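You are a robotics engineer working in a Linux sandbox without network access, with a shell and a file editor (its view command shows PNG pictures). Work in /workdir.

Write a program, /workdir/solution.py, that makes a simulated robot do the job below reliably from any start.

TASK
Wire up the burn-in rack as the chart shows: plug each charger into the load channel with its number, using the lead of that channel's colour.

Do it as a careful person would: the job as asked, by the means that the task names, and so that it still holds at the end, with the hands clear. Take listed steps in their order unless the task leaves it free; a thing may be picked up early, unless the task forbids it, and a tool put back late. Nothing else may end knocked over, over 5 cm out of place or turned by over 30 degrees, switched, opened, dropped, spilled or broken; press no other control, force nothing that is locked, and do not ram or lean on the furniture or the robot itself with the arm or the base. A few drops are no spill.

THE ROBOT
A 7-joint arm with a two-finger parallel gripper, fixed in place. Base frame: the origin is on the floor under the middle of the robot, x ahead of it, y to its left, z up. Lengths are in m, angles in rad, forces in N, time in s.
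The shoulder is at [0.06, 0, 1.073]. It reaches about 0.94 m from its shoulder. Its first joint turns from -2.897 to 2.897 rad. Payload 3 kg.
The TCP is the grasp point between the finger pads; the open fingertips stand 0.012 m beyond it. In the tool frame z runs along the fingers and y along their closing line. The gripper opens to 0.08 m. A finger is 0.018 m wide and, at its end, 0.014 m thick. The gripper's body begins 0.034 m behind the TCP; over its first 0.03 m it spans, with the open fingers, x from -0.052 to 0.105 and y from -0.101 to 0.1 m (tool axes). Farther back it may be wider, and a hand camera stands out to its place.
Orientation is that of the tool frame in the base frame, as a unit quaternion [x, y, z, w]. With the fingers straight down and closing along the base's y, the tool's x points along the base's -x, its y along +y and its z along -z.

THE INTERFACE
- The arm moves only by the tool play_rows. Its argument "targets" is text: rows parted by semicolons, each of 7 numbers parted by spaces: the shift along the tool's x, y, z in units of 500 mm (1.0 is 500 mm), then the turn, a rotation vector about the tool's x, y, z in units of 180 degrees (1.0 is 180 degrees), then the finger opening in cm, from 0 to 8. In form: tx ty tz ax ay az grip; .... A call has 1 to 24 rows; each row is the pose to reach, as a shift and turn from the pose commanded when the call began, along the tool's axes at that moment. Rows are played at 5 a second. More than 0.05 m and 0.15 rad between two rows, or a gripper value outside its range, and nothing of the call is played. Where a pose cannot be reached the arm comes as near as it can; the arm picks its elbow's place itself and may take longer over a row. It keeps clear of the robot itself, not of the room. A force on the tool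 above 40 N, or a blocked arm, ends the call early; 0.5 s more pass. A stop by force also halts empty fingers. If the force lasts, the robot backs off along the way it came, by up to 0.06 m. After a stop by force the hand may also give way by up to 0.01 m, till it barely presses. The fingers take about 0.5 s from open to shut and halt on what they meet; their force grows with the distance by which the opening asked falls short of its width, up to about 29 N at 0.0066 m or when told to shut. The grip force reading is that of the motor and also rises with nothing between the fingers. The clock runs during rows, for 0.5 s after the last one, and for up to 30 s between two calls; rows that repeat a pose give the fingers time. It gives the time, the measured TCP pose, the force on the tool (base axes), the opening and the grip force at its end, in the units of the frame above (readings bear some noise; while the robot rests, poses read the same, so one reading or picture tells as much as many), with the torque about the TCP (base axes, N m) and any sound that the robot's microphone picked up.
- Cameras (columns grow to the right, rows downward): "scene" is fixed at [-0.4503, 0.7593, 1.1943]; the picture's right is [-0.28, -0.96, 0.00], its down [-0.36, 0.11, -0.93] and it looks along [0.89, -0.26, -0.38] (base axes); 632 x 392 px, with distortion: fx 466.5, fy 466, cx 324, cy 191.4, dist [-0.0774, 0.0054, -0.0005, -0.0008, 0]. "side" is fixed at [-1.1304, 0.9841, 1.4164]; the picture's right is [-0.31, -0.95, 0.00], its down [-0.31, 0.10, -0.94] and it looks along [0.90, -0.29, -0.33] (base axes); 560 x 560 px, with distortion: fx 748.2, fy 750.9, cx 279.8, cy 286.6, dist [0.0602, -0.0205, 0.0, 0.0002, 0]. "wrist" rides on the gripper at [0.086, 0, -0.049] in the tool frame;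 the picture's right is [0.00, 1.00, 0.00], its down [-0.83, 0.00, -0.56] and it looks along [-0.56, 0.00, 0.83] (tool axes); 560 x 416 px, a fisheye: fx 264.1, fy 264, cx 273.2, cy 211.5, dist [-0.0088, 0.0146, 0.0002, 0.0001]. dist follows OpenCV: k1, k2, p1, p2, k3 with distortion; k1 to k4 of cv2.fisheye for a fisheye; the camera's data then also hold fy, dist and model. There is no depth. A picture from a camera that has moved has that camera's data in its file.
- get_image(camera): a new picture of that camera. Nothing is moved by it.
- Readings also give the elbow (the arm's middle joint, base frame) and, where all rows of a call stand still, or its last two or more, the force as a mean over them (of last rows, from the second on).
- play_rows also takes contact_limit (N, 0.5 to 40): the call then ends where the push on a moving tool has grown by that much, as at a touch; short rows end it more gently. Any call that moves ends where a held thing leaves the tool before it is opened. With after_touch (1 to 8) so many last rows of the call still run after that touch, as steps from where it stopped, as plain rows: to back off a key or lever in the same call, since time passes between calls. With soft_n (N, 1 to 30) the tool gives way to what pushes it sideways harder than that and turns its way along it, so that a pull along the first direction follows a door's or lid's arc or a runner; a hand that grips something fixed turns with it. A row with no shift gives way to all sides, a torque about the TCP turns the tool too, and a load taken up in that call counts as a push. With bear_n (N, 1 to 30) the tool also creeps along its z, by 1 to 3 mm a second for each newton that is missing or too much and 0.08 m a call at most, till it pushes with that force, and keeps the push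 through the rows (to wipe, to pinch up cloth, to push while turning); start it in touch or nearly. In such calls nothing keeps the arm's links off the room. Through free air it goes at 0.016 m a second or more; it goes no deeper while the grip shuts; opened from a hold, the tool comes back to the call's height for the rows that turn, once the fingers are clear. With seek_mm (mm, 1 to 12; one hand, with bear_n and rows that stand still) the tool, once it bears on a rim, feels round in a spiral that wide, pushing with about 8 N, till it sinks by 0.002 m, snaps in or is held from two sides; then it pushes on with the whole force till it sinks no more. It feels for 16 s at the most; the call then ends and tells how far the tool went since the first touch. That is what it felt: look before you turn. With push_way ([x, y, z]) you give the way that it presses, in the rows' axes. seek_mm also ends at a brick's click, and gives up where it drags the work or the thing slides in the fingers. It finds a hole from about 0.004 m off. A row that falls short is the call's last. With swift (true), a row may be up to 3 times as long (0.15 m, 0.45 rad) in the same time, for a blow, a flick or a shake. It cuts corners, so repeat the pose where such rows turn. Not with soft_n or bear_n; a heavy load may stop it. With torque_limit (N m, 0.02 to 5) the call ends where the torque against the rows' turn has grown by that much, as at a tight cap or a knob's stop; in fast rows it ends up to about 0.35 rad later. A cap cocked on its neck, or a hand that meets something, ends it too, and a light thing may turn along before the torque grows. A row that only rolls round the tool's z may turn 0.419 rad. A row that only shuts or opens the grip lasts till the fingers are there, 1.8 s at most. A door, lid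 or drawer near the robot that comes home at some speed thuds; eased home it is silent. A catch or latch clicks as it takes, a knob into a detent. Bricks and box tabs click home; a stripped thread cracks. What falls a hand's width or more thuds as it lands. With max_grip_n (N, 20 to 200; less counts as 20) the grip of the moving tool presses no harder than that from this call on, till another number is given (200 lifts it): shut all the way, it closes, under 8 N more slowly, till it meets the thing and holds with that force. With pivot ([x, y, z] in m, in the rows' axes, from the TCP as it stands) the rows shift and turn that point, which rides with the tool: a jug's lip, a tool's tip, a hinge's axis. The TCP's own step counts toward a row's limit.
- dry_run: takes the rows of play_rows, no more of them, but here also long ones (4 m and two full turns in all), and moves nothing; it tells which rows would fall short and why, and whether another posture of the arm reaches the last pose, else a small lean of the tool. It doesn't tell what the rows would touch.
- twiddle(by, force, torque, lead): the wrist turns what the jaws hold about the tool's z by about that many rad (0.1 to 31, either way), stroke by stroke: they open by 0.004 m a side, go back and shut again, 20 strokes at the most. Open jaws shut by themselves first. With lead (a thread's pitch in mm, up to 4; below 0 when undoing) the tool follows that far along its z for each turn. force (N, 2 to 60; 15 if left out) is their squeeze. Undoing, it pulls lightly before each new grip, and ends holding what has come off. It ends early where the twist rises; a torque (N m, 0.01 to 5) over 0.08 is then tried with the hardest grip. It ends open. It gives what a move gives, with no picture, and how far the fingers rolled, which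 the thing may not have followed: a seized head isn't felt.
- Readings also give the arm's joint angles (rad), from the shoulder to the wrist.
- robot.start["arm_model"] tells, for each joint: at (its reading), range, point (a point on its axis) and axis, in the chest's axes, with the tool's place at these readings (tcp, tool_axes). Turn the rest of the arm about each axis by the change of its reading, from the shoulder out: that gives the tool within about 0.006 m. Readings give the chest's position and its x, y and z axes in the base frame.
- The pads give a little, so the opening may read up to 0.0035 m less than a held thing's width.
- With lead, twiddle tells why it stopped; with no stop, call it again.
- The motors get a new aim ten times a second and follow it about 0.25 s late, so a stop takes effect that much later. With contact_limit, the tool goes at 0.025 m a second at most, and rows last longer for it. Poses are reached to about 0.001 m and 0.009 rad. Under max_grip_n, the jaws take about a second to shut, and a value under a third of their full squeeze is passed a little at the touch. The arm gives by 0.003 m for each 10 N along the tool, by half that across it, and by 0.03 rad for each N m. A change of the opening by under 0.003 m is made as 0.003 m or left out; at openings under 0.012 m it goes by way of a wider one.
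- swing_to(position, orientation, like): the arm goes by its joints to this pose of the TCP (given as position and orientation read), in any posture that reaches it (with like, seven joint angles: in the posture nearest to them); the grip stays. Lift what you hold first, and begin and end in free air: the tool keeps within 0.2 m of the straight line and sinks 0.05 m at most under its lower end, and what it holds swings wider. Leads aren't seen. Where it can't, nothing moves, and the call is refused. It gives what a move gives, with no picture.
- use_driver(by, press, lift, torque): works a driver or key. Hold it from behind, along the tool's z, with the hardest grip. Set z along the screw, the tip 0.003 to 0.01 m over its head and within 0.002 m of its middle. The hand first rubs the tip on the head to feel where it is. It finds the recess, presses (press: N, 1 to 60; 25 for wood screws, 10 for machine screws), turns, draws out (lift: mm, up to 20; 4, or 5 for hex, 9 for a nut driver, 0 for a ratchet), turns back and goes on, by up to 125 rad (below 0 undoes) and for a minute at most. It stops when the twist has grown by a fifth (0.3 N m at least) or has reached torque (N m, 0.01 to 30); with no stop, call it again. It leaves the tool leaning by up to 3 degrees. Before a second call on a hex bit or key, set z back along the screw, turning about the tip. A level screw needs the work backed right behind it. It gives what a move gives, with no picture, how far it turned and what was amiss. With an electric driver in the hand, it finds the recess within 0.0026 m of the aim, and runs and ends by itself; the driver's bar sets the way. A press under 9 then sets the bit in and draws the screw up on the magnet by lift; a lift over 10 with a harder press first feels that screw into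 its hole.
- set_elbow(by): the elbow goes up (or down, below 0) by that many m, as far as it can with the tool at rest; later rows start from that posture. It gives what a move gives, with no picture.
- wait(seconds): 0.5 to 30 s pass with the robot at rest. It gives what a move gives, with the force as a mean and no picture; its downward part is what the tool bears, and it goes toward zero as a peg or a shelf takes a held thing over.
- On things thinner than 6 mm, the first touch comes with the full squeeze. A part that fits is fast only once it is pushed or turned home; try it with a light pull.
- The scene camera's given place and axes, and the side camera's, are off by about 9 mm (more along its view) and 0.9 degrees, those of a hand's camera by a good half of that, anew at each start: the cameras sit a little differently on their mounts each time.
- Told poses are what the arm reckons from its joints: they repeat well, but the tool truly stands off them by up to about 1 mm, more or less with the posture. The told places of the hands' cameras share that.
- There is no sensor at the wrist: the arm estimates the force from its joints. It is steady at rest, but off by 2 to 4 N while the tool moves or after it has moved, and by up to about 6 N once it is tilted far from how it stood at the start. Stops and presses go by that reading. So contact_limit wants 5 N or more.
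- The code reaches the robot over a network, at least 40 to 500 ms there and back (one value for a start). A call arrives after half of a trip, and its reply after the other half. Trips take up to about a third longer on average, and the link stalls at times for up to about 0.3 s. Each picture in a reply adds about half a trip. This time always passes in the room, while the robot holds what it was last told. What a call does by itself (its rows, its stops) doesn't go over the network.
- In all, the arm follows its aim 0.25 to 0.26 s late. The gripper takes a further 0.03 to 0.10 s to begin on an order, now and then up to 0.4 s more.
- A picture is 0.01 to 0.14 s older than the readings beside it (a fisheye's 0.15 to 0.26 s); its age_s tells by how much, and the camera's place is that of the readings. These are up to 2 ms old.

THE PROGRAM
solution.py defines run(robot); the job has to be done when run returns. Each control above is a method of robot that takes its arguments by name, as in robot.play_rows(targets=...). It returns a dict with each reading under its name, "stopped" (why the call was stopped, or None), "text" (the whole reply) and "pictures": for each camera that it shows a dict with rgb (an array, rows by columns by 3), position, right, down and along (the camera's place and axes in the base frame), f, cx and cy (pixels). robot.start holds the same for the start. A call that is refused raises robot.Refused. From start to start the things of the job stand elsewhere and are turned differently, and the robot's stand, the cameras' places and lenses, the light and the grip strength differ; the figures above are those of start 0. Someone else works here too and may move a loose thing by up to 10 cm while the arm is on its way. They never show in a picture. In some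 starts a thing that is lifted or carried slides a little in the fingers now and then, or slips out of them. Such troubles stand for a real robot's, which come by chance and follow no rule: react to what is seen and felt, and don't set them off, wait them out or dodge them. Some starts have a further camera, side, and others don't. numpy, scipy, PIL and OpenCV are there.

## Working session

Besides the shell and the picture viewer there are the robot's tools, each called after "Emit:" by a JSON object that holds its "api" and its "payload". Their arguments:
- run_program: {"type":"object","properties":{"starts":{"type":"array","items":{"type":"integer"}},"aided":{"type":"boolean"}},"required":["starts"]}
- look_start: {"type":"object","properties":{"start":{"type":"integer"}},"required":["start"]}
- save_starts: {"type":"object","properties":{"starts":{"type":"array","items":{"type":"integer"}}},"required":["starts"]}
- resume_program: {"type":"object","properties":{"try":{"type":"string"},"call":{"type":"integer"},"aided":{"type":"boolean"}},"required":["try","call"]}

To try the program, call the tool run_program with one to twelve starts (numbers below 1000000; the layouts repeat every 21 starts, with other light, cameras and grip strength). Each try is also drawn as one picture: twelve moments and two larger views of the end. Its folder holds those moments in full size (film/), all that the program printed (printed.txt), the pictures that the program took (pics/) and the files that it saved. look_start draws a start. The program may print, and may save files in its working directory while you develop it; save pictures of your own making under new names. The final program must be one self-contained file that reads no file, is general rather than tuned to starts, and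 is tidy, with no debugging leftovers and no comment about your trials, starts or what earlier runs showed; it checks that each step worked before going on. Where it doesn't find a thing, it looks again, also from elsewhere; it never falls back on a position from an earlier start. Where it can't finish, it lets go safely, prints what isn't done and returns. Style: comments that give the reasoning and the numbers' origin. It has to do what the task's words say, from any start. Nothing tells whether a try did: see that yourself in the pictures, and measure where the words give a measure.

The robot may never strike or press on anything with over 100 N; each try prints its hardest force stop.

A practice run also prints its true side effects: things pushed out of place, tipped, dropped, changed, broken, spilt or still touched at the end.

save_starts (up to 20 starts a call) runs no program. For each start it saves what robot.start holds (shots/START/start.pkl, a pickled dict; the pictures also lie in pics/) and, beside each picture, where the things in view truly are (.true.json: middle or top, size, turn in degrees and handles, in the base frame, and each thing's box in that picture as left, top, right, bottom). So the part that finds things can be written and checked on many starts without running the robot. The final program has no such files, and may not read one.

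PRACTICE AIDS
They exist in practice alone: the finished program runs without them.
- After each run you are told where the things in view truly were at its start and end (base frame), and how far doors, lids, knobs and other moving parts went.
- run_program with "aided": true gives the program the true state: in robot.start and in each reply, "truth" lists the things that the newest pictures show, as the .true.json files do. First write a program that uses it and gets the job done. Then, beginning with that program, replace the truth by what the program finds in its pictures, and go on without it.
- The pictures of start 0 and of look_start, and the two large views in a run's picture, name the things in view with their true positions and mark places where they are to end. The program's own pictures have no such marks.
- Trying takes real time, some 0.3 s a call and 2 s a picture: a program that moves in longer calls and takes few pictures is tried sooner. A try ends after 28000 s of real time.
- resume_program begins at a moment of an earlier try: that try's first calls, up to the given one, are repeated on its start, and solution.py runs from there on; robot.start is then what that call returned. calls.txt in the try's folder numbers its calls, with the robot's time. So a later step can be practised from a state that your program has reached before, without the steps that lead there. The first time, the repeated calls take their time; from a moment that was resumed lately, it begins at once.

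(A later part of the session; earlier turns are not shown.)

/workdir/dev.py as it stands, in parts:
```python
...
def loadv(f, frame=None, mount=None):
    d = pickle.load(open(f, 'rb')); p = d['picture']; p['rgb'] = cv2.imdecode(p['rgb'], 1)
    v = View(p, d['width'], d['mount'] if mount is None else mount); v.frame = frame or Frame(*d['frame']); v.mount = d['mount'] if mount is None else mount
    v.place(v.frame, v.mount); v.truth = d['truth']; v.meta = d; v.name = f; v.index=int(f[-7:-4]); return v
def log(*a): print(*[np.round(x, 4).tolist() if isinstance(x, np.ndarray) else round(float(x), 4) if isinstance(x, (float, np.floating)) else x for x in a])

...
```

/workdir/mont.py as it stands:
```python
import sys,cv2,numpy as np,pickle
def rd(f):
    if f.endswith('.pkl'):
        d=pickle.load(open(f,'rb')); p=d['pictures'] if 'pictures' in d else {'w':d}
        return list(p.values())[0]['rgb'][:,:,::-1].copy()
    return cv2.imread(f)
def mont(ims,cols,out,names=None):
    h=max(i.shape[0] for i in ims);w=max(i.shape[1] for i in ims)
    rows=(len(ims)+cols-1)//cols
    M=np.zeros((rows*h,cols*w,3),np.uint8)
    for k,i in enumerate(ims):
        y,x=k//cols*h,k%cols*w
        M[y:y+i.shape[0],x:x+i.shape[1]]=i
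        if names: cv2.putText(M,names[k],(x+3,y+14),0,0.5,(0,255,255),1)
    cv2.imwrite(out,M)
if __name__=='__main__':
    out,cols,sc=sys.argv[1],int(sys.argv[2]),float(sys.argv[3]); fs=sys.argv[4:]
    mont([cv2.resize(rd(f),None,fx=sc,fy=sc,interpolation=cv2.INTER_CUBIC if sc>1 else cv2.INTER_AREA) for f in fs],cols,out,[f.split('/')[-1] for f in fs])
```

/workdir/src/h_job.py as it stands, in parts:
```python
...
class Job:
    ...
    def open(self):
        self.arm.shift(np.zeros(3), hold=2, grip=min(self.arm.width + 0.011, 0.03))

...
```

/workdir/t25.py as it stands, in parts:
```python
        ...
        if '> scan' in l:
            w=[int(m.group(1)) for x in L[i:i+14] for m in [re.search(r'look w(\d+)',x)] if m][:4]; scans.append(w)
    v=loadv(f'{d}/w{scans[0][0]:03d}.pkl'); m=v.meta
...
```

Emit:
{"api": "run_program", "payload": {"starts": [12,13,14,15,16,17,18,19,20,1,2,10], "aided": true}}

```text
start 12: the program ran to its end; ended at 831 s after 443 calls; force stops 0; side effects: none; picture: runs/023_start12/film.png
truly, at the start (base frame, m): red lead middle [0.176, 0.523, 0.742]; red flat plug middle [0.203, 0.612, 0.745], turned -29.0 degrees; red barrel plug middle [0.238, 0.593, 0.745], turned -29.0 degrees; yellow lead middle [0.018, 0.636, 0.742]; yellow flat plug middle [0.043, 0.726, 0.745], turned -28.0 degrees; yellow barrel plug middle [0.078, 0.708, 0.745], turned -28.0 degrees; green lead middle [0.283, 0.422, 0.742]; green flat plug middle [0.333, 0.502, 0.745], turned -45.0 degrees; green barrel plug middle [0.362, 0.474, 0.745], turned -45.0 degrees; blue lead middle [0.115, 0.563, 0.742]; blue flat plug middle [0.129, 0.655, 0.745], turned -20.0 degrees; blue barrel plug middle [0.166, 0.641, 0.745],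 turned -20.0 degrees; orange lead middle [0.356, 0.254, 0.742]; orange flat plug middle [0.432, 0.31, 0.745], turned -66.0 degrees; orange barrel plug middle [0.448, 0.273, 0.745], turned -66.0 degrees; white lead middle [0.236, 0.464, 0.742]
truly, at the end (base frame, m): red lead middle [0.18, 0.695, 0.796]; red flat plug middle [0.256, 0.761, 0.852], turned -45.0 degrees; red barrel plug middle [0.165, 0.71, 0.772], turned -29.0 degrees; yellow lead middle [0.22, 0.651, 0.787]; yellow flat plug middle [0.299, 0.717, 0.852], turned -45.0 degrees; yellow barrel plug middle [0.207, 0.666, 0.771], turned -49.0 degrees; green lead middle [0.263, 0.609, 0.786]; green flat plug middle [0.343, 0.674, 0.852], turned -45.0 degrees; green barrel plug middle [0.251, 0.622, 0.773], turned -50.0 degrees; blue lead middle [0.31, 0.565, 0.784]; blue flat plug middle [0.387, 0.63, 0.852], turned -45.0 degrees; blue barrel plug middle [0.295, 0.576, 0.772], turned -45.0 degrees; orange lead middle [0.352, 0.522, 0.786]; orange flat plug middle [0.431, 0.586, 0.852], turned -45.0 degrees; orange barrel plug middle [0.339, 0.535, 0.773], turned -50.0 degrees; white lead middle [0.398, 0.479, 0.786]
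sim 831 real 1220 cpu 44 move_aside swing

start 13: the program ran to its end; ended at 1183 s after 569 calls; force stops 0; side effects: none; picture: runs/023_start13/film.png
truly, at the start (base frame, m): red lead middle [0.066, 0.512, 0.742]; red flat plug middle [0.131, 0.578, 0.745], turned -57.0 degrees; red barrel plug middle [0.153, 0.545, 0.745], turned -57.0 degrees; yellow lead middle [-0.039, 0.777, 0.742]; yellow flat plug middle [0.041, 0.826, 0.745], turned -71.0 degrees; yellow barrel plug middle [0.054, 0.788, 0.745], turned -71.0 degrees; green lead middle [0.238, 0.428, 0.742]; green flat plug middle [0.288, 0.507, 0.745], turned -45.0 degrees; green barrel plug middle [0.317, 0.479, 0.745], turned -45.0 degrees; blue lead middle [0.038, 0.602, 0.742]; blue flat plug middle [0.099, 0.673, 0.745], turned -53.0 degrees; blue barrel plug middle [0.123, 0.642, 0.745], turned -53.0 degrees; orange lead middle [0.361, 0.31, 0.742]; orange flat plug middle [0.417, 0.386, 0.745], turned -49.0 degrees; orange barrel plug middle [0.443, 0.355, 0.745], turned -49.0 degrees; white lead middle [0.204, 0.501, 0.742]
truly, at the end (base frame, m): red lead middle [0.145, 0.736, 0.786]; red flat plug middle [0.22, 0.797, 0.852], turned -45.0 degrees; red barrel plug middle [0.154, 0.73, 0.771], turned -45.0 degrees; yellow lead middle [0.191, 0.688, 0.784]; yellow flat plug middle [0.264, 0.753, 0.852], turned -45.0 degrees; yellow barrel plug middle [0.198, 0.686, 0.771], turned -45.0 degrees; green lead middle [0.25, 0.638, 0.786]; green flat plug middle [0.308, 0.709, 0.852], turned -45.0 degrees; green barrel plug middle [0.242, 0.642, 0.772], turned -71.0 degrees; blue lead middle [0.269, 0.623, 0.789]; blue flat plug middle [0.352, 0.665, 0.852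], turned -45.0 degrees; blue barrel plug middle [0.286, 0.599, 0.771], turned -45.0 degrees; orange lead middle [0.335, 0.563, 0.81]; orange flat plug middle [0.396, 0.621, 0.852], turned -45.0 degrees; orange barrel plug middle [0.328, 0.553, 0.772], turned -16.0 degrees; white lead middle [0.359, 0.531, 0.788]
sim 1183 real 1589 cpu 74 move_aside [#79 push_home: the fingers shut to 0.0000 m] lay_anew swing lay_anew swing drag drag drag

start 14: the program ran to its end; ended at 1823 s after 1141 calls; force stops 0; side effects: none; picture: runs/023_start14/film.png
truly, at the start (base frame, m): red lead middle [0.097, 0.378, 0.742]; red flat plug middle [0.133, 0.464, 0.745], turned -36.0 degrees; red barrel plug middle [0.167, 0.441, 0.745], turned -35.0 degrees; yellow lead middle [-0.109, 0.693, 0.742]; yellow flat plug middle [-0.041, 0.757, 0.745], turned -60.0 degrees; yellow barrel plug middle [-0.02, 0.722, 0.745], turned -60.0 degrees; green lead middle [0.209, 0.413, 0.742]; green flat plug middle [0.245, 0.499, 0.745], turned -35.0 degrees; green barrel plug middle [0.278, 0.476, 0.745], turned -35.0 degrees; blue lead middle [-0.025, 0.567, 0.742]; blue flat plug middle [0.021, 0.648, 0.745], turned -42.0 degrees; blue barrel plug middle [0.051, 0.621, 0.745], turned -42.0 degrees; orange lead middle [0.321, 0.204, 0.742]; orange flat plug middle [0.336, 0.296, 0.745], turned -22.0 degrees; orange barrel plug middle [0.374, 0.281, 0.745], turned -22.0 degrees; white lead middle [0.122, 0.459, 0.742]
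truly, at the end (base frame, m): red lead middle [0.07, 0.421, 0.756]; red flat plug middle [0.134, 0.478, 0.751], turned -138.0 degrees; red barrel plug middle [0.165, 0.438, 0.745], turned 150.0 degrees; yellow lead middle [0.16, 0.652, 0.787]; yellow flat plug middle [0.229, 0.717, 0.852], turned -45.0 degrees; yellow barrel plug middle [0.163, 0.65, 0.772], turned -44.0 degrees; green lead middle [0.189, 0.629, 0.787]; green flat plug middle [0.271, 0.673, 0.851], turned -49.0 degrees; green barrel plug middle [0.206, 0.607, 0.771], turned -45.0 degrees; blue lead middle [0.243, 0.566, 0.785]; blue flat plug middle [0.316, 0.63, 0.852], turned -45.0 degrees; blue barrel plug middle [0.25, 0.563, 0.772], turned -45.0 degrees; orange lead middle [0.286, 0.522, 0.785]; orange flat plug middle [0.36, 0.586, 0.852], turned -45.0 degrees; orange barrel plug middle [0.294, 0.519, 0.772], turned -45.0 degrees; white lead middle [0.334, 0.477, 0.787]
Channel 1 (red) isn't wired: the fingers shut to 0.0085 m.
sim 1822 real 2067 cpu 150 [#244 take: its barrel plug can't be gripped] swing [#262 take: its barrel plug can't be gripped] rehang [#437 shut_on: the fingers shut to 0.0101 m] [#454 shut_on: the fingers shut to 0.0101 m] [#471 shut_on: the fingers shut to 0.0085 m] [#497 take: its flat plug can't be gripped] [#523 take: its barrel plug can't be gripped] [#540 shut_on: the fingers shut to 0.0101 m] [#566 take: its barrel plug can't be gripped] [#592 take: its flat plug can't be gripped] [#618 take: its barrel plug can't be gripped] [#635 shut_on: the fingers shut to 0.0101 m] [#661 take: its barrel plug can't be gripped] [#687 take: its flat plug can't be gripped] [#713 take: its barrel plug can't be gripped] [#734 shut_on: the fingers shut to 0.0101 m] [#760 take: its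 barrel plug can't be gripped] [#786 take: its flat plug can't be gripped] [#812 take: its barrel plug can't be gripped] [#833 shut_on: the fingers shut to 0.0101 m] [#859 take: its barrel plug can't be gripped] [#885 take: its flat plug can't be gripped] [#911 take: its barrel plug can't be gripped] [#932 shut_on: the fingers shut to 0.0101 m] [#958 take: its barrel plug can't be gripped] [#984 take: its flat plug can't be gripped] [#1010 take: its barrel plug can't be gripped] [#1031 shut_on: the fingers shut to 0.0101 m] [#1048 shut_on: the fingers shut to 0.0085 m] [#1074 take: its flat plug can't be gripped] [#1100 take: its barrel plug can't be gripped] [#1121 shut_on: the fingers shut to 0.0101 m] [#1138 shut_on: the fingers shut to 0.0085 m]

start 15: the program ran to its end; ended at 869 s after 419 calls; force stops 0; side effects: none; picture: runs/023_start15/film.png
truly, at the start (base frame, m): red lead middle [0.06, 0.581, 0.742]; red flat plug middle [0.141, 0.628, 0.745], turned -72.0 degrees; red barrel plug middle [0.153, 0.59, 0.745], turned -72.0 degrees; yellow lead middle [-0.109, 0.703, 0.742]; yellow flat plug middle [-0.038, 0.764, 0.745], turned -63.0 degrees; yellow barrel plug middle [-0.019, 0.728, 0.745], turned -63.0 degrees; green lead middle [0.177, 0.426, 0.742]; green flat plug middle [0.25, 0.484, 0.745], turned -65.0 degrees; green barrel plug middle [0.268, 0.448, 0.745], turned -65.0 degrees; blue lead middle [-0.057, 0.584, 0.743]; blue flat plug middle [0.027, 0.624, 0.745], turned -77.0 degrees; blue barrel plug middle [0.036, 0.585, 0.746], turned -77.0 degrees; orange lead middle [0.293, 0.259, 0.742]; orange flat plug middle [0.361, 0.323, 0.745], turned -60.0 degrees; orange barrel plug middle [0.381, 0.289,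 0.745], turned -60.0 degrees; white lead middle [0.117, 0.429, 0.744]
truly, at the end (base frame, m): red lead middle [0.127, 0.692, 0.785]; red flat plug middle [0.185, 0.761, 0.852], turned -45.0 degrees; red barrel plug middle [0.119, 0.694, 0.772], turned -79.0 degrees; yellow lead middle [0.148, 0.675, 0.789]; yellow flat plug middle [0.229, 0.717, 0.852], turned -45.0 degrees; yellow barrel plug middle [0.163, 0.651, 0.772], turned -45.0 degrees; green lead middle [0.198, 0.61, 0.784]; green flat plug middle [0.273, 0.673, 0.852], turned -45.0 degrees; green barrel plug middle [0.207, 0.607, 0.771], turned -45.0 degrees; blue lead middle [0.242, 0.568, 0.785]; blue flat plug middle [0.317, 0.63, 0.852], turned -45.0 degrees; blue barrel plug middle [0.251, 0.563, 0.772], turned -45.0 degrees; orange lead middle [0.288, 0.52, 0.784]; orange flat plug middle [0.361, 0.586, 0.852], turned -45.0 degrees; orange barrel plug middle [0.294, 0.519, 0.772], turned -45.0 degrees; white lead middle [0.329, 0.478, 0.784]
sim 868 real 1243 cpu 49 swing

start 16: the program ran to its end; ended at 2020 s after 1070 calls; force stops 1, the hardest at 40 N; side effects: none; picture: runs/023_start16/film.png
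truly, at the start (base frame, m): red lead middle [0.182, 0.52, 0.742]; red flat plug middle [0.192, 0.614, 0.745], turned -18.0 degrees; red barrel plug middle [0.229, 0.599, 0.745], turned -18.0 degrees; yellow lead middle [0.043, 0.771, 0.742]; yellow flat plug middle [0.122, 0.822, 0.745], turned -70.0 degrees; yellow barrel plug middle [0.136, 0.784, 0.745], turned -70.0 degrees; green lead middle [0.289, 0.426, 0.742]; green flat plug middle [0.347, 0.5, 0.745], turned -51.0 degrees; green barrel plug middle [0.372, 0.469, 0.745], turned -51.0 degrees; blue lead middle [0.04, 0.595, 0.742]; blue flat plug middle [0.103, 0.664, 0.745], turned -55.0 degrees; blue barrel plug middle [0.127, 0.631, 0.745], turned -55.0 degrees; orange lead middle [0.313, 0.247, 0.742]; orange flat plug middle [0.377, 0.316, 0.746], turned -56.0 degrees; orange barrel plug middle [0.4, 0.281, 0.746], turned -55.0 degrees; white lead middle [0.183, 0.459, 0.744]
truly, at the end (base frame, m): red lead middle [0.198, 0.688, 0.785]; red flat plug middle [0.256, 0.761, 0.852], turned -45.0 degrees; red barrel plug middle [0.189, 0.693, 0.773], turned -84.0 degrees; yellow lead middle [0.218, 0.673, 0.788]; yellow flat plug middle [0.299, 0.717, 0.852], turned -45.0 degrees; yellow barrel plug middle [0.233, 0.651, 0.772], turned -45.0 degrees; green lead middle [0.272, 0.607, 0.784]; green flat plug middle [0.343, 0.674, 0.852], turned -45.0 degrees; green barrel plug middle [0.277, 0.607, 0.772], turned -45.0 degrees; blue lead middle [0.325, 0.555, 0.783]; blue flat plug middle [0.387, 0.63, 0.852], turned -45.0 degrees; blue barrel plug middle [0.321, 0.563, 0.772], turned -85.0 degrees; orange lead middle [0.308, 0.303, 0.757]; orange flat plug middle [0.391, 0.343, 0.75], turned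 -155.0 degrees; orange barrel plug middle [0.4, 0.287, 0.745], turned -74.0 degrees; white lead middle [0.399, 0.478, 0.784]
Channel 5 (orange) isn't wired: the fingers shut to 0.0101 m.
sim 2020 real 2068 cpu 149 move_aside [#292 shut_on: the fingers shut to 0.0101 m] [#318 take: its flat plug can't be gripped] swing [#346 take: its barrel plug can't be gripped] [#460 shut_on: the fingers shut to 0.0101 m] [#477 shut_on: the fingers shut to 0.0085 m] [#503 take: its flat plug can't be gripped] [#529 take: its barrel plug can't be gripped] [#546 shut_on: the fingers shut to 0.0101 m] [#563 shut_on: the fingers shut to 0.0085 m] [#589 take: its flat plug can't be gripped] [#615 take: its barrel plug can't be gripped] swing [#634 shut_on: the fingers shut to 0.0101 m] [#651 shut_on: the fingers shut to 0.0083 m] [#677 take: its flat plug can't be gripped] [#703 take: its barrel plug can't be gripped] [#724 shut_on: the fingers shut to 0.0101 m] [#741 shut_on: the fingers shut to 0.0083 m] [#767 take: its flat plug can't be gripped] [#793 take: its barrel plug can't be gripped] [#810 shut_on: the fingers shut to 0.0101 m] [#827 shut_on: the fingers shut to 0.0085 m] [#853 take: its flat plug can't be gripped] [#879 take: its barrel plug can't be gripped] [#900 shut_on: the fingers shut to 0.0101 m] [#917 shut_on: the fingers shut to 0.0085 m] [#934 shut_on: the fingers shut to 0.0101 m] [#960 take: its barrel plug can't be gripped] [#981 shut_on: the fingers shut to 0.0101 m] [#998 shut_on: the fingers shut to 0.0083 m] [#1024 take: its flat plug can't be gripped] [#1050 take: its barrel plug can't be gripped] [#1067 shut_on: the fingers shut to 0.0101 m]

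start 17: the program ran to its end; ended at 1617 s after 819 calls; force stops 0; side effects: none; picture: runs/023_start17/film.png
truly, at the start (base frame, m): red lead middle [0.226, 0.48, 0.743]; red flat plug middle [0.223, 0.573, 0.745], turned -8.0 degrees; red barrel plug middle [0.261, 0.566, 0.746], turned -12.0 degrees; yellow lead middle [0.145, 0.705, 0.742]; yellow flat plug middle [0.136, 0.798, 0.745], turned -7.0 degrees; yellow barrel plug middle [0.176, 0.793, 0.745], turned -7.0 degrees; green lead middle [0.328, 0.407, 0.742]; green flat plug middle [0.371, 0.491, 0.745], turned -40.0 degrees; green barrel plug middle [0.402, 0.465, 0.745], turned -40.0 degrees; blue lead middle [0.125, 0.632, 0.743]; blue flat plug middle [0.193, 0.695, 0.745], turned -60.0 degrees; blue barrel plug middle [0.214, 0.661, 0.745], turned -60.0 degrees; orange lead middle [0.492, 0.27, 0.744]; orange flat plug middle [0.513, 0.361, 0.745], turned -27.0 degrees; orange barrel plug middle [0.548, 0.344, 0.746], turned -23.0 degrees; white lead middle [0.274, 0.494, 0.743]
truly, at the end (base frame, m): red lead middle [0.256, 0.682, 0.786]; red flat plug middle [0.326, 0.761, 0.852], turned -45.0 degrees; red barrel plug middle [0.266, 0.676, 0.772], turned -44.0 degrees; yellow lead middle [0.299, 0.641, 0.788]; yellow flat plug middle [0.37, 0.717, 0.852], turned -45.0 degrees; yellow barrel plug middle [0.31, 0.633, 0.772], turned -44.0 degrees; green lead middle [0.343, 0.598, 0.787]; green flat plug middle [0.414, 0.674, 0.852], turned -45.0 degrees; green barrel plug middle [0.355, 0.59, 0.772], turned -44.0 degrees; blue lead middle [0.386, 0.558, 0.787]; blue flat plug middle [0.458, 0.63, 0.852], turned -45.0 degrees; blue barrel plug middle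 [0.399, 0.546, 0.771], turned -44.0 degrees; orange lead middle [0.435, 0.503, 0.783]; orange flat plug middle [0.502, 0.586, 0.852], turned -45.0 degrees; orange barrel plug middle [0.444, 0.503, 0.771], turned -44.0 degrees; white lead middle [0.225, 0.54, 0.742]
Channel 6 (white) isn't wired: there is no room to grip its cord.
Channel 7 (purple) isn't wired: the fingers shut to 0.0084 m.
sim 1617 real 1760 cpu 86 move_aside swing [#339 pinch: there is no room to grip its cord] [#351 pinch: there is no room to grip its cord] lay_anew [#390 shut_on: the fingers shut to 0.0171 m] [#402 pinch: there is no room to grip its cord] [#414 pinch: there is no room to grip its cord] [#428 look_for: its barrel plug isn't in sight] [#440 pinch: there is no room to grip its cord] [#454 look_for: its barrel plug isn't in sight] [#466 pinch: there is no room to grip its cord] [#478 pinch: there is no room to grip its cord] [#492 look_for: its barrel plug isn't in sight] [#504 pinch: there is no room to grip its cord] [#518 look_for: its barrel plug isn't in sight] [#537 shut_on: the fingers shut to 0.0171 m] swing [#551 pinch: there is no room to grip its cord] [#563 pinch: there is no room to grip its cord] [#582 shut_on: the fingers shut to 0.0168 m] [#594 pinch: there is no room to grip its cord] [#611 shut_on: the fingers shut to 0.0168 m] [#623 pinch: there is no room to grip its cord] [#642 shut_on: the fingers shut to 0.0168 m] [#654 pinch: there is no room to grip its cord] [#670 shut_on: the fingers shut to 0.0000 m] [#684 look_for: its barrel plug isn't in sight] [#703 shut_on: the fingers shut to 0.0168 m] [#722 shut_on: the fingers shut to 0.0088 m] [#739 shut_on: the fingers shut to 0.0168 m] [#758 shut_on: the fingers shut to 0.0084 m] [#770 pinch: there is no room to grip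 its cord] [#782 pinch: there is no room to grip its cord] [#792 pinch: there is no room to grip its cord] lay_anew

start 18: the program ran to its end; ended at 922 s after 505 calls; force stops 0; side effects: none; picture: runs/023_start18/film.png
truly, at the start (base frame, m): red lead middle [0.378, 0.219, 0.744]; red flat plug middle [0.455, 0.276, 0.745], turned -63.0 degrees; red barrel plug middle [0.466, 0.236, 0.745], turned -63.0 degrees; yellow lead middle [0.357, 0.525, 0.742]; yellow flat plug middle [0.425, 0.589, 0.745], turned -59.0 degrees; yellow barrel plug middle [0.445, 0.555, 0.745], turned -59.0 degrees; green lead middle [0.574, 0.144, 0.742]; green flat plug middle [0.622, 0.224, 0.745], turned -43.0 degrees; green barrel plug middle [0.651, 0.197, 0.745], turned -43.0 degrees; blue lead middle [0.374, 0.243, 0.743]; blue flat plug middle [0.388, 0.333, 0.745], turned -26.0 degrees; blue barrel plug middle [0.427, 0.321, 0.745], turned -20.0 degrees; orange lead middle [0.675, -0.039, 0.742]; orange flat plug middle [0.711, 0.048, 0.745], turned -35.0 degrees; orange barrel plug middle [0.744, 0.025, 0.745], turned -35.0 degrees; white lead middle [0.514, 0.202, 0.742]
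truly, at the end (base frame, m): red lead middle [0.463, 0.417, 0.786]; red flat plug middle [0.538, 0.478, 0.852], turned -45.0 degrees; red barrel plug middle [0.472, 0.412, 0.771], turned -45.0 degrees; yellow lead middle [0.513, 0.371, 0.788]; yellow flat plug middle [0.583, 0.434, 0.852], turned -45.0 degrees; yellow barrel plug middle [0.517, 0.368, 0.772], turned -43.0 degrees; green lead middle [0.545, 0.346, 0.787]; green flat plug middle [0.627, 0.39, 0.852], turned -45.0 degrees; green barrel plug middle [0.56, 0.324, 0.771], turned -46.0 degrees; blue lead middle [0.595, 0.287, 0.786]; blue flat plug middle [0.67, 0.347, 0.852], turned -45.0 degrees; blue barrel plug middle [0.604, 0.28, 0.771], turned -46.0 degrees; orange lead middle [0.642, 0.238, 0.785]; orange flat plug middle [0.714, 0.303, 0.852], turned -45.0 degrees; orange barrel plug middle [0.648, 0.237, 0.772], turned -45.0 degrees; white lead middle [0.659, 0.217, 0.798]
sim 922 real 1481 cpu 70 move_aside [#239 plug_barrel: its barrel plug didn't go in] swing move_aside

start 19: the program ran to its end; ended at 909 s after 423 calls; force stops 0; side effects: none; picture: runs/023_start19/film.png
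truly, at the start (base frame, m): red lead middle [0.395, 0.355, 0.744]; red flat plug middle [0.484, 0.383, 0.745], turned -84.0 degrees; red barrel plug middle [0.488, 0.343, 0.746], turned -85.0 degrees; yellow lead middle [0.391, 0.499, 0.743]; yellow flat plug middle [0.456, 0.566, 0.745], turned -57.0 degrees; yellow barrel plug middle [0.478, 0.533, 0.746], turned -56.0 degrees; green lead middle [0.437, 0.234, 0.742]; green flat plug middle [0.53, 0.225, 0.745], turned -108.0 degrees; green barrel plug middle [0.517, 0.187, 0.745], turned -108.0 degrees; blue lead middle [0.418, 0.472, 0.744]; blue flat plug middle [0.511, 0.463, 0.745], turned -108.0 degrees; blue barrel plug middle [0.499, 0.425, 0.745], turned -107.0 degrees; orange lead middle [0.384, -0.026, 0.742]; orange flat plug middle [0.468, 0.015, 0.745], turned -77.0 degrees; orange barrel plug middle [0.478, -0.024, 0.745], turned -77.0 degrees; white lead middle [0.419, 0.313, 0.742]
truly, at the end (base frame, m): red lead middle [0.573, 0.467, 0.786]; red flat plug middle [0.669, 0.457, 0.852], turned -90.0 degrees; red barrel plug middle [0.575, 0.457, 0.772], turned -90.0 degrees; yellow lead middle [0.571, 0.37, 0.786]; yellow flat plug middle [0.669, 0.395, 0.852], turned 90.0 degrees; yellow barrel plug middle [0.575, 0.395, 0.772], turned -7.0 degrees; green lead middle [0.573, 0.338, 0.783]; green flat plug middle [0.669, 0.333, 0.852], turned -90.0 degrees; green barrel plug middle [0.575, 0.333, 0.771], turned -90.0 degrees; blue lead middle [0.571, 0.282, 0.787]; blue flat plug middle [0.669, 0.271, 0.852], turned -90.0 degrees; blue barrel plug middle [0.575, 0.271, 0.772], turned -90.0 degrees; orange lead middle [0.571, 0.214, 0.784]; orange flat plug middle [0.669, 0.209, 0.852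], turned -90.0 degrees; orange barrel plug middle [0.575, 0.209, 0.772], turned -90.0 degrees; white lead middle [0.571, 0.154, 0.786]
sim 909 real 1336 cpu 46 swing

start 20: the program ran to its end; ended at 955 s after 510 calls; force stops 0; side effects: none; picture: runs/023_start20/film.png
truly, at the start (base frame, m): red lead middle [0.606, -0.107, 0.742]; red flat plug middle [0.696, -0.133, 0.745], turned -119.0 degrees; red barrel plug middle [0.677, -0.168, 0.745], turned -119.0 degrees; yellow lead middle [0.832, -0.041, 0.742]; yellow flat plug middle [0.925, -0.034, 0.745], turned -98.0 degrees; yellow barrel plug middle [0.92, -0.073, 0.745], turned -98.0 degrees; green lead middle [0.521, -0.239, 0.742]; green flat plug middle [0.6, -0.29, 0.745], turned -135.0 degrees; green barrel plug middle [0.572, -0.318, 0.745], turned -135.0 degrees; blue lead middle [0.677, -0.055, 0.742]; blue flat plug middle [0.767, -0.078, 0.745], turned -117.0 degrees; blue barrel plug middle [0.749, -0.114, 0.745], turned -117.0 degrees; orange lead middle [0.365, -0.325, 0.742]; orange flat plug middle [0.419, -0.402, 0.745], turned -157.0 degrees; orange barrel plug middle [0.382, -0.417, 0.745], turned -157.0 degrees; white lead middle [0.577, -0.202, 0.742]
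truly, at the end (base frame, m): red lead middle [0.796, -0.164, 0.787]; red flat plug middle [0.867, -0.22, 0.852], turned -135.0 degrees; red barrel plug middle [0.8, -0.155, 0.773], turned 164.0 degrees; yellow lead middle [0.782, -0.184, 0.789]; yellow flat plug middle [0.823, -0.264, 0.852], turned -135.0 degrees; yellow barrel plug middle [0.757, -0.198, 0.772], turned -135.0 degrees; green lead middle [0.707, -0.242, 0.782]; green flat plug middle [0.779, -0.308, 0.852], turned -135.0 degrees; green barrel plug middle [0.713, -0.242, 0.772], turned -136.0 degrees; blue lead middle [0.664, -0.288, 0.782]; blue flat plug middle [0.736, -0.352, 0.852], turned -135.0 degrees; blue barrel plug middle [0.67, -0.286, 0.772], turned -69.0 degrees; orange lead middle [0.623, -0.335, 0.785]; orange flat plug middle [0.692, -0.396, 0.852], turned -135.0 degrees; orange barrel plug middle [0.625, -0.33, 0.772], turned -166.0 degrees; white lead middle [0.604, -0.359, 0.787]
sim 955 real 1383 cpu 61 [#70 take: its barrel plug can't be gripped] move_aside drag

start 1: the program ran to its end; ended at 850 s after 473 calls; force stops 0; side effects: none; picture: runs/023_start1/film.png
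truly, at the start (base frame, m): red lead middle [0.575, 0.299, 0.742]; red flat plug middle [0.664, 0.33, 0.745], turned -83.0 degrees; red barrel plug middle [0.669, 0.29, 0.745], turned -83.0 degrees; yellow lead middle [0.655, 0.534, 0.742]; yellow flat plug middle [0.748, 0.548, 0.745], turned -94.0 degrees; yellow barrel plug middle [0.745, 0.508, 0.745], turned -94.0 degrees; green lead middle [0.569, 0.115, 0.744]; green flat plug middle [0.652, 0.155, 0.745], turned -76.0 degrees; green barrel plug middle [0.662, 0.122, 0.746], turned -74.0 degrees; blue lead middle [0.531, 0.438, 0.742]; blue flat plug middle [0.624, 0.445, 0.745], turned -98.0 degrees; blue barrel plug middle [0.618, 0.406, 0.745], turned -98.0 degrees; orange lead middle [0.59, -0.044, 0.742]; orange flat plug middle [0.677, -0.011, 0.745], turned -81.0 degrees; orange barrel plug middle [0.683, -0.05, 0.745], turned -81.0 degrees; white lead middle [0.592, 0.238, 0.742]
truly, at the end (base frame, m): red lead middle [0.714, 0.42, 0.79]; red flat plug middle [0.819, 0.407, 0.852], turned -90.0 degrees; red barrel plug middle [0.713, 0.418, 0.771], turned -90.0 degrees; yellow lead middle [0.714, 0.351, 0.787]; yellow flat plug middle [0.819, 0.345, 0.852], turned -90.0 degrees; yellow barrel plug middle [0.714, 0.357, 0.772], turned -90.0 degrees; green lead middle [0.713, 0.294, 0.789]; green flat plug middle [0.819, 0.283, 0.852], turned -90.0 degrees; green barrel plug middle [0.714, 0.294, 0.772], turned -90.0 degrees; blue lead middle [0.715, 0.235, 0.79]; blue flat plug middle [0.819, 0.221, 0.852], turned -90.0 degrees; blue barrel plug middle [0.714, 0.232, 0.772], turned -89.0 degrees; orange lead middle [0.717, 0.167, 0.792]; orange flat plug middle [0.819, 0.159, 0.852], turned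 -90.0 degrees; orange barrel plug middle [0.714, 0.17, 0.772], turned -87.0 degrees; white lead middle [0.724, 0.131, 0.791]
sim 850 real 1295 cpu 50 move_aside move_aside swing drag

start 2: the program ran to its end; ended at 848 s after 443 calls; force stops 0; side effects: none; picture: runs/023_start2/film.png
truly, at the start (base frame, m): red lead middle [0.051, 0.589, 0.742]; red flat plug middle [0.106, 0.664, 0.745], turned -49.0 degrees; red barrel plug middle [0.133, 0.634, 0.745], turned -49.0 degrees; yellow lead middle [-0.1, 0.681, 0.742]; yellow flat plug middle [-0.043, 0.756, 0.745], turned -50.0 degrees; yellow barrel plug middle [-0.017, 0.725, 0.745], turned -50.0 degrees; green lead middle [0.142, 0.431, 0.742]; green flat plug middle [0.2, 0.503, 0.745], turned -49.0 degrees; green barrel plug middle [0.226, 0.476, 0.745], turned -53.0 degrees; blue lead middle [-0.032, 0.637, 0.742]; blue flat plug middle [0.025, 0.71, 0.745], turned -50.0 degrees; blue barrel plug middle [0.051, 0.68, 0.745], turned -50.0 degrees; orange lead middle [0.261, 0.294, 0.742]; orange flat plug middle [0.325, 0.363, 0.745], turned -56.0 degrees; orange barrel plug middle [0.347, 0.33, 0.745], turned -56.0 degrees; white lead middle [0.08, 0.474, 0.742]
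truly, at the end (base frame, m): red lead middle [0.092, 0.727, 0.785]; red flat plug middle [0.149, 0.796, 0.852], turned -45.0 degrees; red barrel plug middle [0.083, 0.729, 0.772], turned -65.0 degrees; yellow lead middle [0.113, 0.71, 0.788]; yellow flat plug middle [0.193, 0.753, 0.852], turned -45.0 degrees; yellow barrel plug middle [0.127, 0.686, 0.772], turned -45.0 degrees; green lead middle [0.164, 0.643, 0.784]; green flat plug middle [0.237, 0.709, 0.852], turned -45.0 degrees; green barrel plug middle [0.171, 0.642, 0.771], turned -45.0 degrees; blue lead middle [0.218, 0.591, 0.783]; blue flat plug middle [0.281, 0.665, 0.852], turned -45.0 degrees; blue barrel plug middle [0.215, 0.598, 0.772], turned -97.0 degrees; orange lead middle [0.252, 0.556, 0.784]; orange flat plug middle [0.325, 0.621, 0.852], turned -45.0 degrees; orange barrel plug middle [0.259, 0.555, 0.772], turned -45.0 degrees; white lead middle [0.298, 0.515, 0.789]
sim 848 real 1271 cpu 48 move_aside swing

start 10: the program ran to its end; ended at 1188 s after 681 calls; force stops 0; side effects: none; picture: runs/023_start10/film.png
truly, at the start (base frame, m): red lead middle [0.184, 0.469, 0.742]; red flat plug middle [0.22, 0.555, 0.745], turned -35.0 degrees; red barrel plug middle [0.253, 0.532, 0.745], turned -35.0 degrees; yellow lead middle [0.052, 0.681, 0.742]; yellow flat plug middle [0.086, 0.768, 0.745], turned -34.0 degrees; yellow barrel plug middle [0.119, 0.746, 0.745], turned -34.0 degrees; green lead middle [0.326, 0.341, 0.742]; green flat plug middle [0.342, 0.433, 0.745], turned -26.0 degrees; green barrel plug middle [0.38, 0.419, 0.745], turned -23.0 degrees; blue lead middle [0.11, 0.601, 0.742]; blue flat plug middle [0.16, 0.68, 0.745],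 turned -44.0 degrees; blue barrel plug middle [0.189, 0.652, 0.745], turned -44.0 degrees; orange lead middle [0.39, 0.209, 0.742]; orange flat plug middle [0.458, 0.274, 0.745], turned -59.0 degrees; orange barrel plug middle [0.479, 0.24, 0.746], turned -59.0 degrees; white lead middle [0.28, 0.434, 0.742]
truly, at the end (base frame, m): red lead middle [0.229, 0.658, 0.786]; red flat plug middle [0.306, 0.72, 0.852], turned -45.0 degrees; red barrel plug middle [0.225, 0.66, 0.772], turned -45.0 degrees; yellow lead middle [0.278, 0.601, 0.785]; yellow flat plug middle [0.35, 0.676, 0.852], turned -45.0 degrees; yellow barrel plug middle [0.269, 0.616, 0.772], turned -133.0 degrees; green lead middle [0.322, 0.559, 0.787]; green flat plug middle [0.393, 0.633, 0.852], turned -45.0 degrees; green barrel plug middle [0.31, 0.572, 0.771], turned -49.0 degrees; blue lead middle [0.355, 0.527, 0.789]; blue flat plug middle [0.437, 0.589, 0.852], turned -45.0 degrees; blue barrel plug middle [0.357, 0.528, 0.772], turned -45.0 degrees; orange lead middle [0.399, 0.483, 0.789]; orange flat plug middle [0.481, 0.545, 0.852], turned -45.0 degrees; orange barrel plug middle [0.4, 0.484, 0.772], turned -45.0 degrees; white lead middle [0.443, 0.439, 0.785]
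sim 1188 real 1663 cpu 85 move_aside move_aside move_aside move_aside move_aside [#394 take: its barrel plug can't be gripped] [#406 take: its barrel plug can't be gripped] [#456 take: its barrel plug can't be gripped] swing lay_anew [#613 take: its barrel plug can't be gripped] rehang
```

```bash
cd /workdir; grep -n -B22 -m1 "shut to 0.0101" runs/023_start14/log.txt | cut -c1-250; grep -n -B22 -m1 "shut to 0.0101" runs/023_start16/log.txt | cut -c1-250; python3 - <<'E'
exec(open('/workdir/dev.py').read())
import re
ims=[]
for s,pat,k in ((14,'shut to 0.0101',0),(14,'shut to 0.0085',0),(16,'shut to 0.0101',0),(16,'shut to 0.0085',0),(17,'no room to grip',0),(17,'shut to 0.0171',0),(17,'shut to 0.0168',-1),(17,'no room to grip',-1)):
    L=open(f'runs/023_start{s}/log.txt').read().split('\n'); w=None; hits=[]
    for l in L:
        m=re.search(r'look w(\d+)',l)
        if m: w=int(m.group(1))
        if pat in l: hits.append(w)
    v=loadv(f'runs/023_start{s}/w{hits[k]:03d}.pkl'); im=cv2.resize(v.rgb[::-1,::-1,::-1],None,fx=0.8,fy=0.8); cv2.putText(im,f'{s} w{hits[k]} {pat}',(2,12),0,.45,(0,255,255),1); ims.append(im)
mont(ims,4,'v/a.png')
E
```

```text
629- > scan 
630-   #423 t785 9 at [322.2, -120.2, 171.1] miss 1.3 h-0.01 t-0.00 q7 -0.14 F [1.5, 0.4, -1.0] w 0.0301  Q [1.29, -0.06, -0.72, 2.6, -0.08, 0.59]
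631-   look w107 [0.3216, -0.1204, 0.1709] t 784.8
632-   #425 t787 8 at [100.9, -119.8, 169.2] miss 1.1 h0.00 t-0.00 q7 0.30 F [0.9, -0.3, -0.9] w 0.0301  Q [1.48, -0.02, -0.4, 2.57, -0.01, 0.6]
633-   look w108 [0.1003, -0.1197, 0.1693] t 787.3
634-   #427 t790 8 at [-117.4, -120.2, 169.7] miss 1.1 h-0.00 t0.00 q7 0.64 F [1.3, -0.3, -0.3] w 0.0301  Q [1.65, 0.24, -0.18, 2.21, 0.07, 0.69]
635-   look w109 [-0.1178, -0.1201, 0.1696] t 790.1
636-   #429 t793 8 at [-337.6, -120.3, 169.3] miss 1.1 h-0.00 t-0.00 q7 0.89 F [1.3, 0.3, -0.4] w 0.0301  Q [1.8, 0.68, -0.1, 1.5, 0.08, 0.97]
637-   look w110 [-0.3381, -0.12, 0.1695] t 792.9
638- < scan {'[0, 0]': 'P(red flat [-0.0567, -0.1557, 0.0045] h-0.20 p0.00 r0.00 m0.08)', '[0, 1]': 'P(red barrel [-0.007, -0.162, 0.0061] h-0.55 p0.00 r-0.12 m0.05)'}
639- > wire 0 [-0.0567, -0.1557, 0.0045] 
640-   > take 0 0 [-0.0567, -0.1557, 0.0045] 
641-     > look_for 0 0 [-0.0567, -0.1557, 0.0045] 
642-       #431 t796 11 at [13.8, -95.5, 150.7] miss 0.9 h-0.00 t-0.00 q7 0.40 F [1.9, -0.6, -0.4] w 0.0301  Q [1.49, 0.17, -0.24, 2.39, 0.08, 0.6]
643-       look w111 [0.0131, -0.0955, 0.1507] t 796.0
644-     < look_for ['S', 'P(red flat [-0.0057, -0.162, 0.0045] h-0.58 p0.00 r0.00 m0.22)']
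645-     #433 t799 9 at [-7.3, -165.4, 85.2] miss 0.8 h-0.58 t0.10 q7 1.25 F [0.5, 0.7, 0.5] w 0.0301  Q [1.68, 0.23, -0.3, 2.58, -0.09, 0.3]
646-     look w112 [-0.0075, -0.1654, 0.0854] t 799.0
647-     > shut_on G([-0.0081, -0.1657, 0.0145] h-0.58 t0.20 o0.0280 f0.0010 c0.06) [0.0145, 0.016] 
648-       #435 t801 3 at [-7.8, -165.6, 28.1] miss 0.6 h-0.58 t0.20 q7 1.42 F [1.6, -0.6, -1.0] w 0.0271  Q [1.81, 0.44, -0.4, 2.56, -0.19, 0.12]
649-       #436 t803 8 at [-8.5, -165.9, 14.7] miss 0.5 h-0.58 t0.20 q7 1.43 F [1.0, 1.1, -0.4] w 0.0271 {'contact_limit': 12} Q [1.79, 0.48, -0.38, 2.54, -0.18, 0.09]
650-       #437 t804 3 at [-8.5, -165.9, 14.9] miss 0.2 h-0.58 t0.20 q7 1.43 F [1.0, 1.0, -0.3] w 0.0101  Q [1.79, 0.48, -0.39, 2.54, -0.18, 0.09]
651:     ! TROUBLE shut_on the fingers shut to 0.0101 m
417- > scan 
418-   #278 t578 11 at [-329.9, -120.6, 170.9] miss 1.1 h-0.00 t0.00 q7 0.62 F [0.2, -0.2, 0.7] w 0.0301  Q [1.98, 0.69, -0.46, 1.56, 0.35, 0.98] stops so far: 1, the hardest at 40 N
419-   look w070 [-0.3298, -0.1201, 0.1709] t 577.9
420-   #280 t581 8 at [-109.9, -118.8, 170.5] miss 1.3 h0.00 t-0.00 q7 0.35 F [-0.1, -0.0, -0.0] w 0.0301  Q [1.96, 0.32, -0.63, 2.17, 0.28, 0.73] stops so far: 1, the hardest at 40 N
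421-   look w071 [-0.1098, -0.1186, 0.1704] t 581.2
422-   #282 t584 8 at [110.3, -119.4, 170.6] miss 0.9 h0.00 t-0.00 q7 0.07 F [-1.0, -0.9, 0.7] w 0.0301  Q [1.73, 0.1, -0.78, 2.44, 0.12, 0.63] stops so far: 1, the hardest at 40 N
423-   look w072 [0.1103, -0.119, 0.1706] t 584.4
424-   #284 t588 8 at [329.6, -119.3, 170.2] miss 0.8 h0.00 t0.00 q7 -0.48 F [-0.7, -0.5, 1.9] w 0.0301  Q [1.45, 0.2, -0.94, 2.38, 0.26, 0.65] stops so far: 1, the hardest at 40 N
425-   look w073 [0.3296, -0.1189, 0.1704] t 588.2
426- < scan {'[1, 0]': 'P(yellow flat [-0.3549, 0.0279, 0.0045] h-0.42 p0.00 r0.00 m0.04)', '[1, 1]': 'P(yellow barrel [-0.3188, 0.0101, 0.0059] h-0.42 p0.00 r0.09 m0.04)', '[5, 0]': 'P(white flat [-0.0282, -0.1474, 0.0045] h-0.10 p0.00 r0.00 m0.08)'
427- > wire 4 [0.1732, -0.1207, 0.0045] 
428-   > take 4 0 [0.1732, -0.1207, 0.0045] 
429-     > look_for 4 0 [0.1732, -0.1207, 0.0045] 
430-       #286 t592 8 at [102.7, -62.1, 150.0] miss 1.5 h0.00 t0.00 q7 -0.12 F [0.1, 0.2, 0.2] w 0.0301  Q [1.69, 0.35, -0.75, 2.24, 0.38, 0.68] stops so far: 1, the hardest at 40 N
431-       look w074 [0.1029, -0.0615, 0.15] t 591.6
432-     < look_for ['S', 'P(orange flat [0.2244, -0.1576, 0.0045] h-0.98 p0.00 r0.00 m0.19)']
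433-     #288 t596 12 at [220.8, -159.7, 84.6] miss 0.5 h-0.98 t0.10 q7 0.56 F [0.5, -0.3, 1.3] w 0.0301  Q [1.66, 0.32, -0.82, 2.61, 0.52, 0.3] stops so far: 1, the hardest at 40 N
434-     look w075 [0.2207, -0.1596, 0.0848] t 595.8
435-     > shut_on G([0.2213, -0.1585, 0.0138] h-0.91 t0.10 o0.0280 f0.0010 c0.03) [0.0145, 0.016] 
436-       #290 t598 3 at [220.9, -158.6, 27.9] miss 0.4 h-0.91 t0.10 q7 0.32 F [-0.4, -1.0, 0.9] w 0.027  Q [1.36, 0.47, -0.48, 2.54, 0.75, 0.18] stops so far: 1, the hardest at 40 N
437-       #291 t601 9 at [221.6, -158.5, 13.8] miss 0.3 h-0.92 t0.10 q7 0.28 F [0.6, -0.6, 2.0] w 0.027 {'contact_limit': 12} Q [1.3, 0.51, -0.41, 2.52, 0.8, 0.15] stops so far: 1, the hardest at 40 N
438-       #292 t603 3 at [221.5, -158.8, 14.1] miss 0.4 h-0.92 t0.11 q7 0.28 F [0.7, -0.4, 2.7] w 0.0101  Q [1.3, 0.51, -0.41, 2.52, 0.8, 0.14] stops so far: 1, the hardest at 40 N
439:     ! TROUBLE shut_on the fingers shut to 0.0101 m
```

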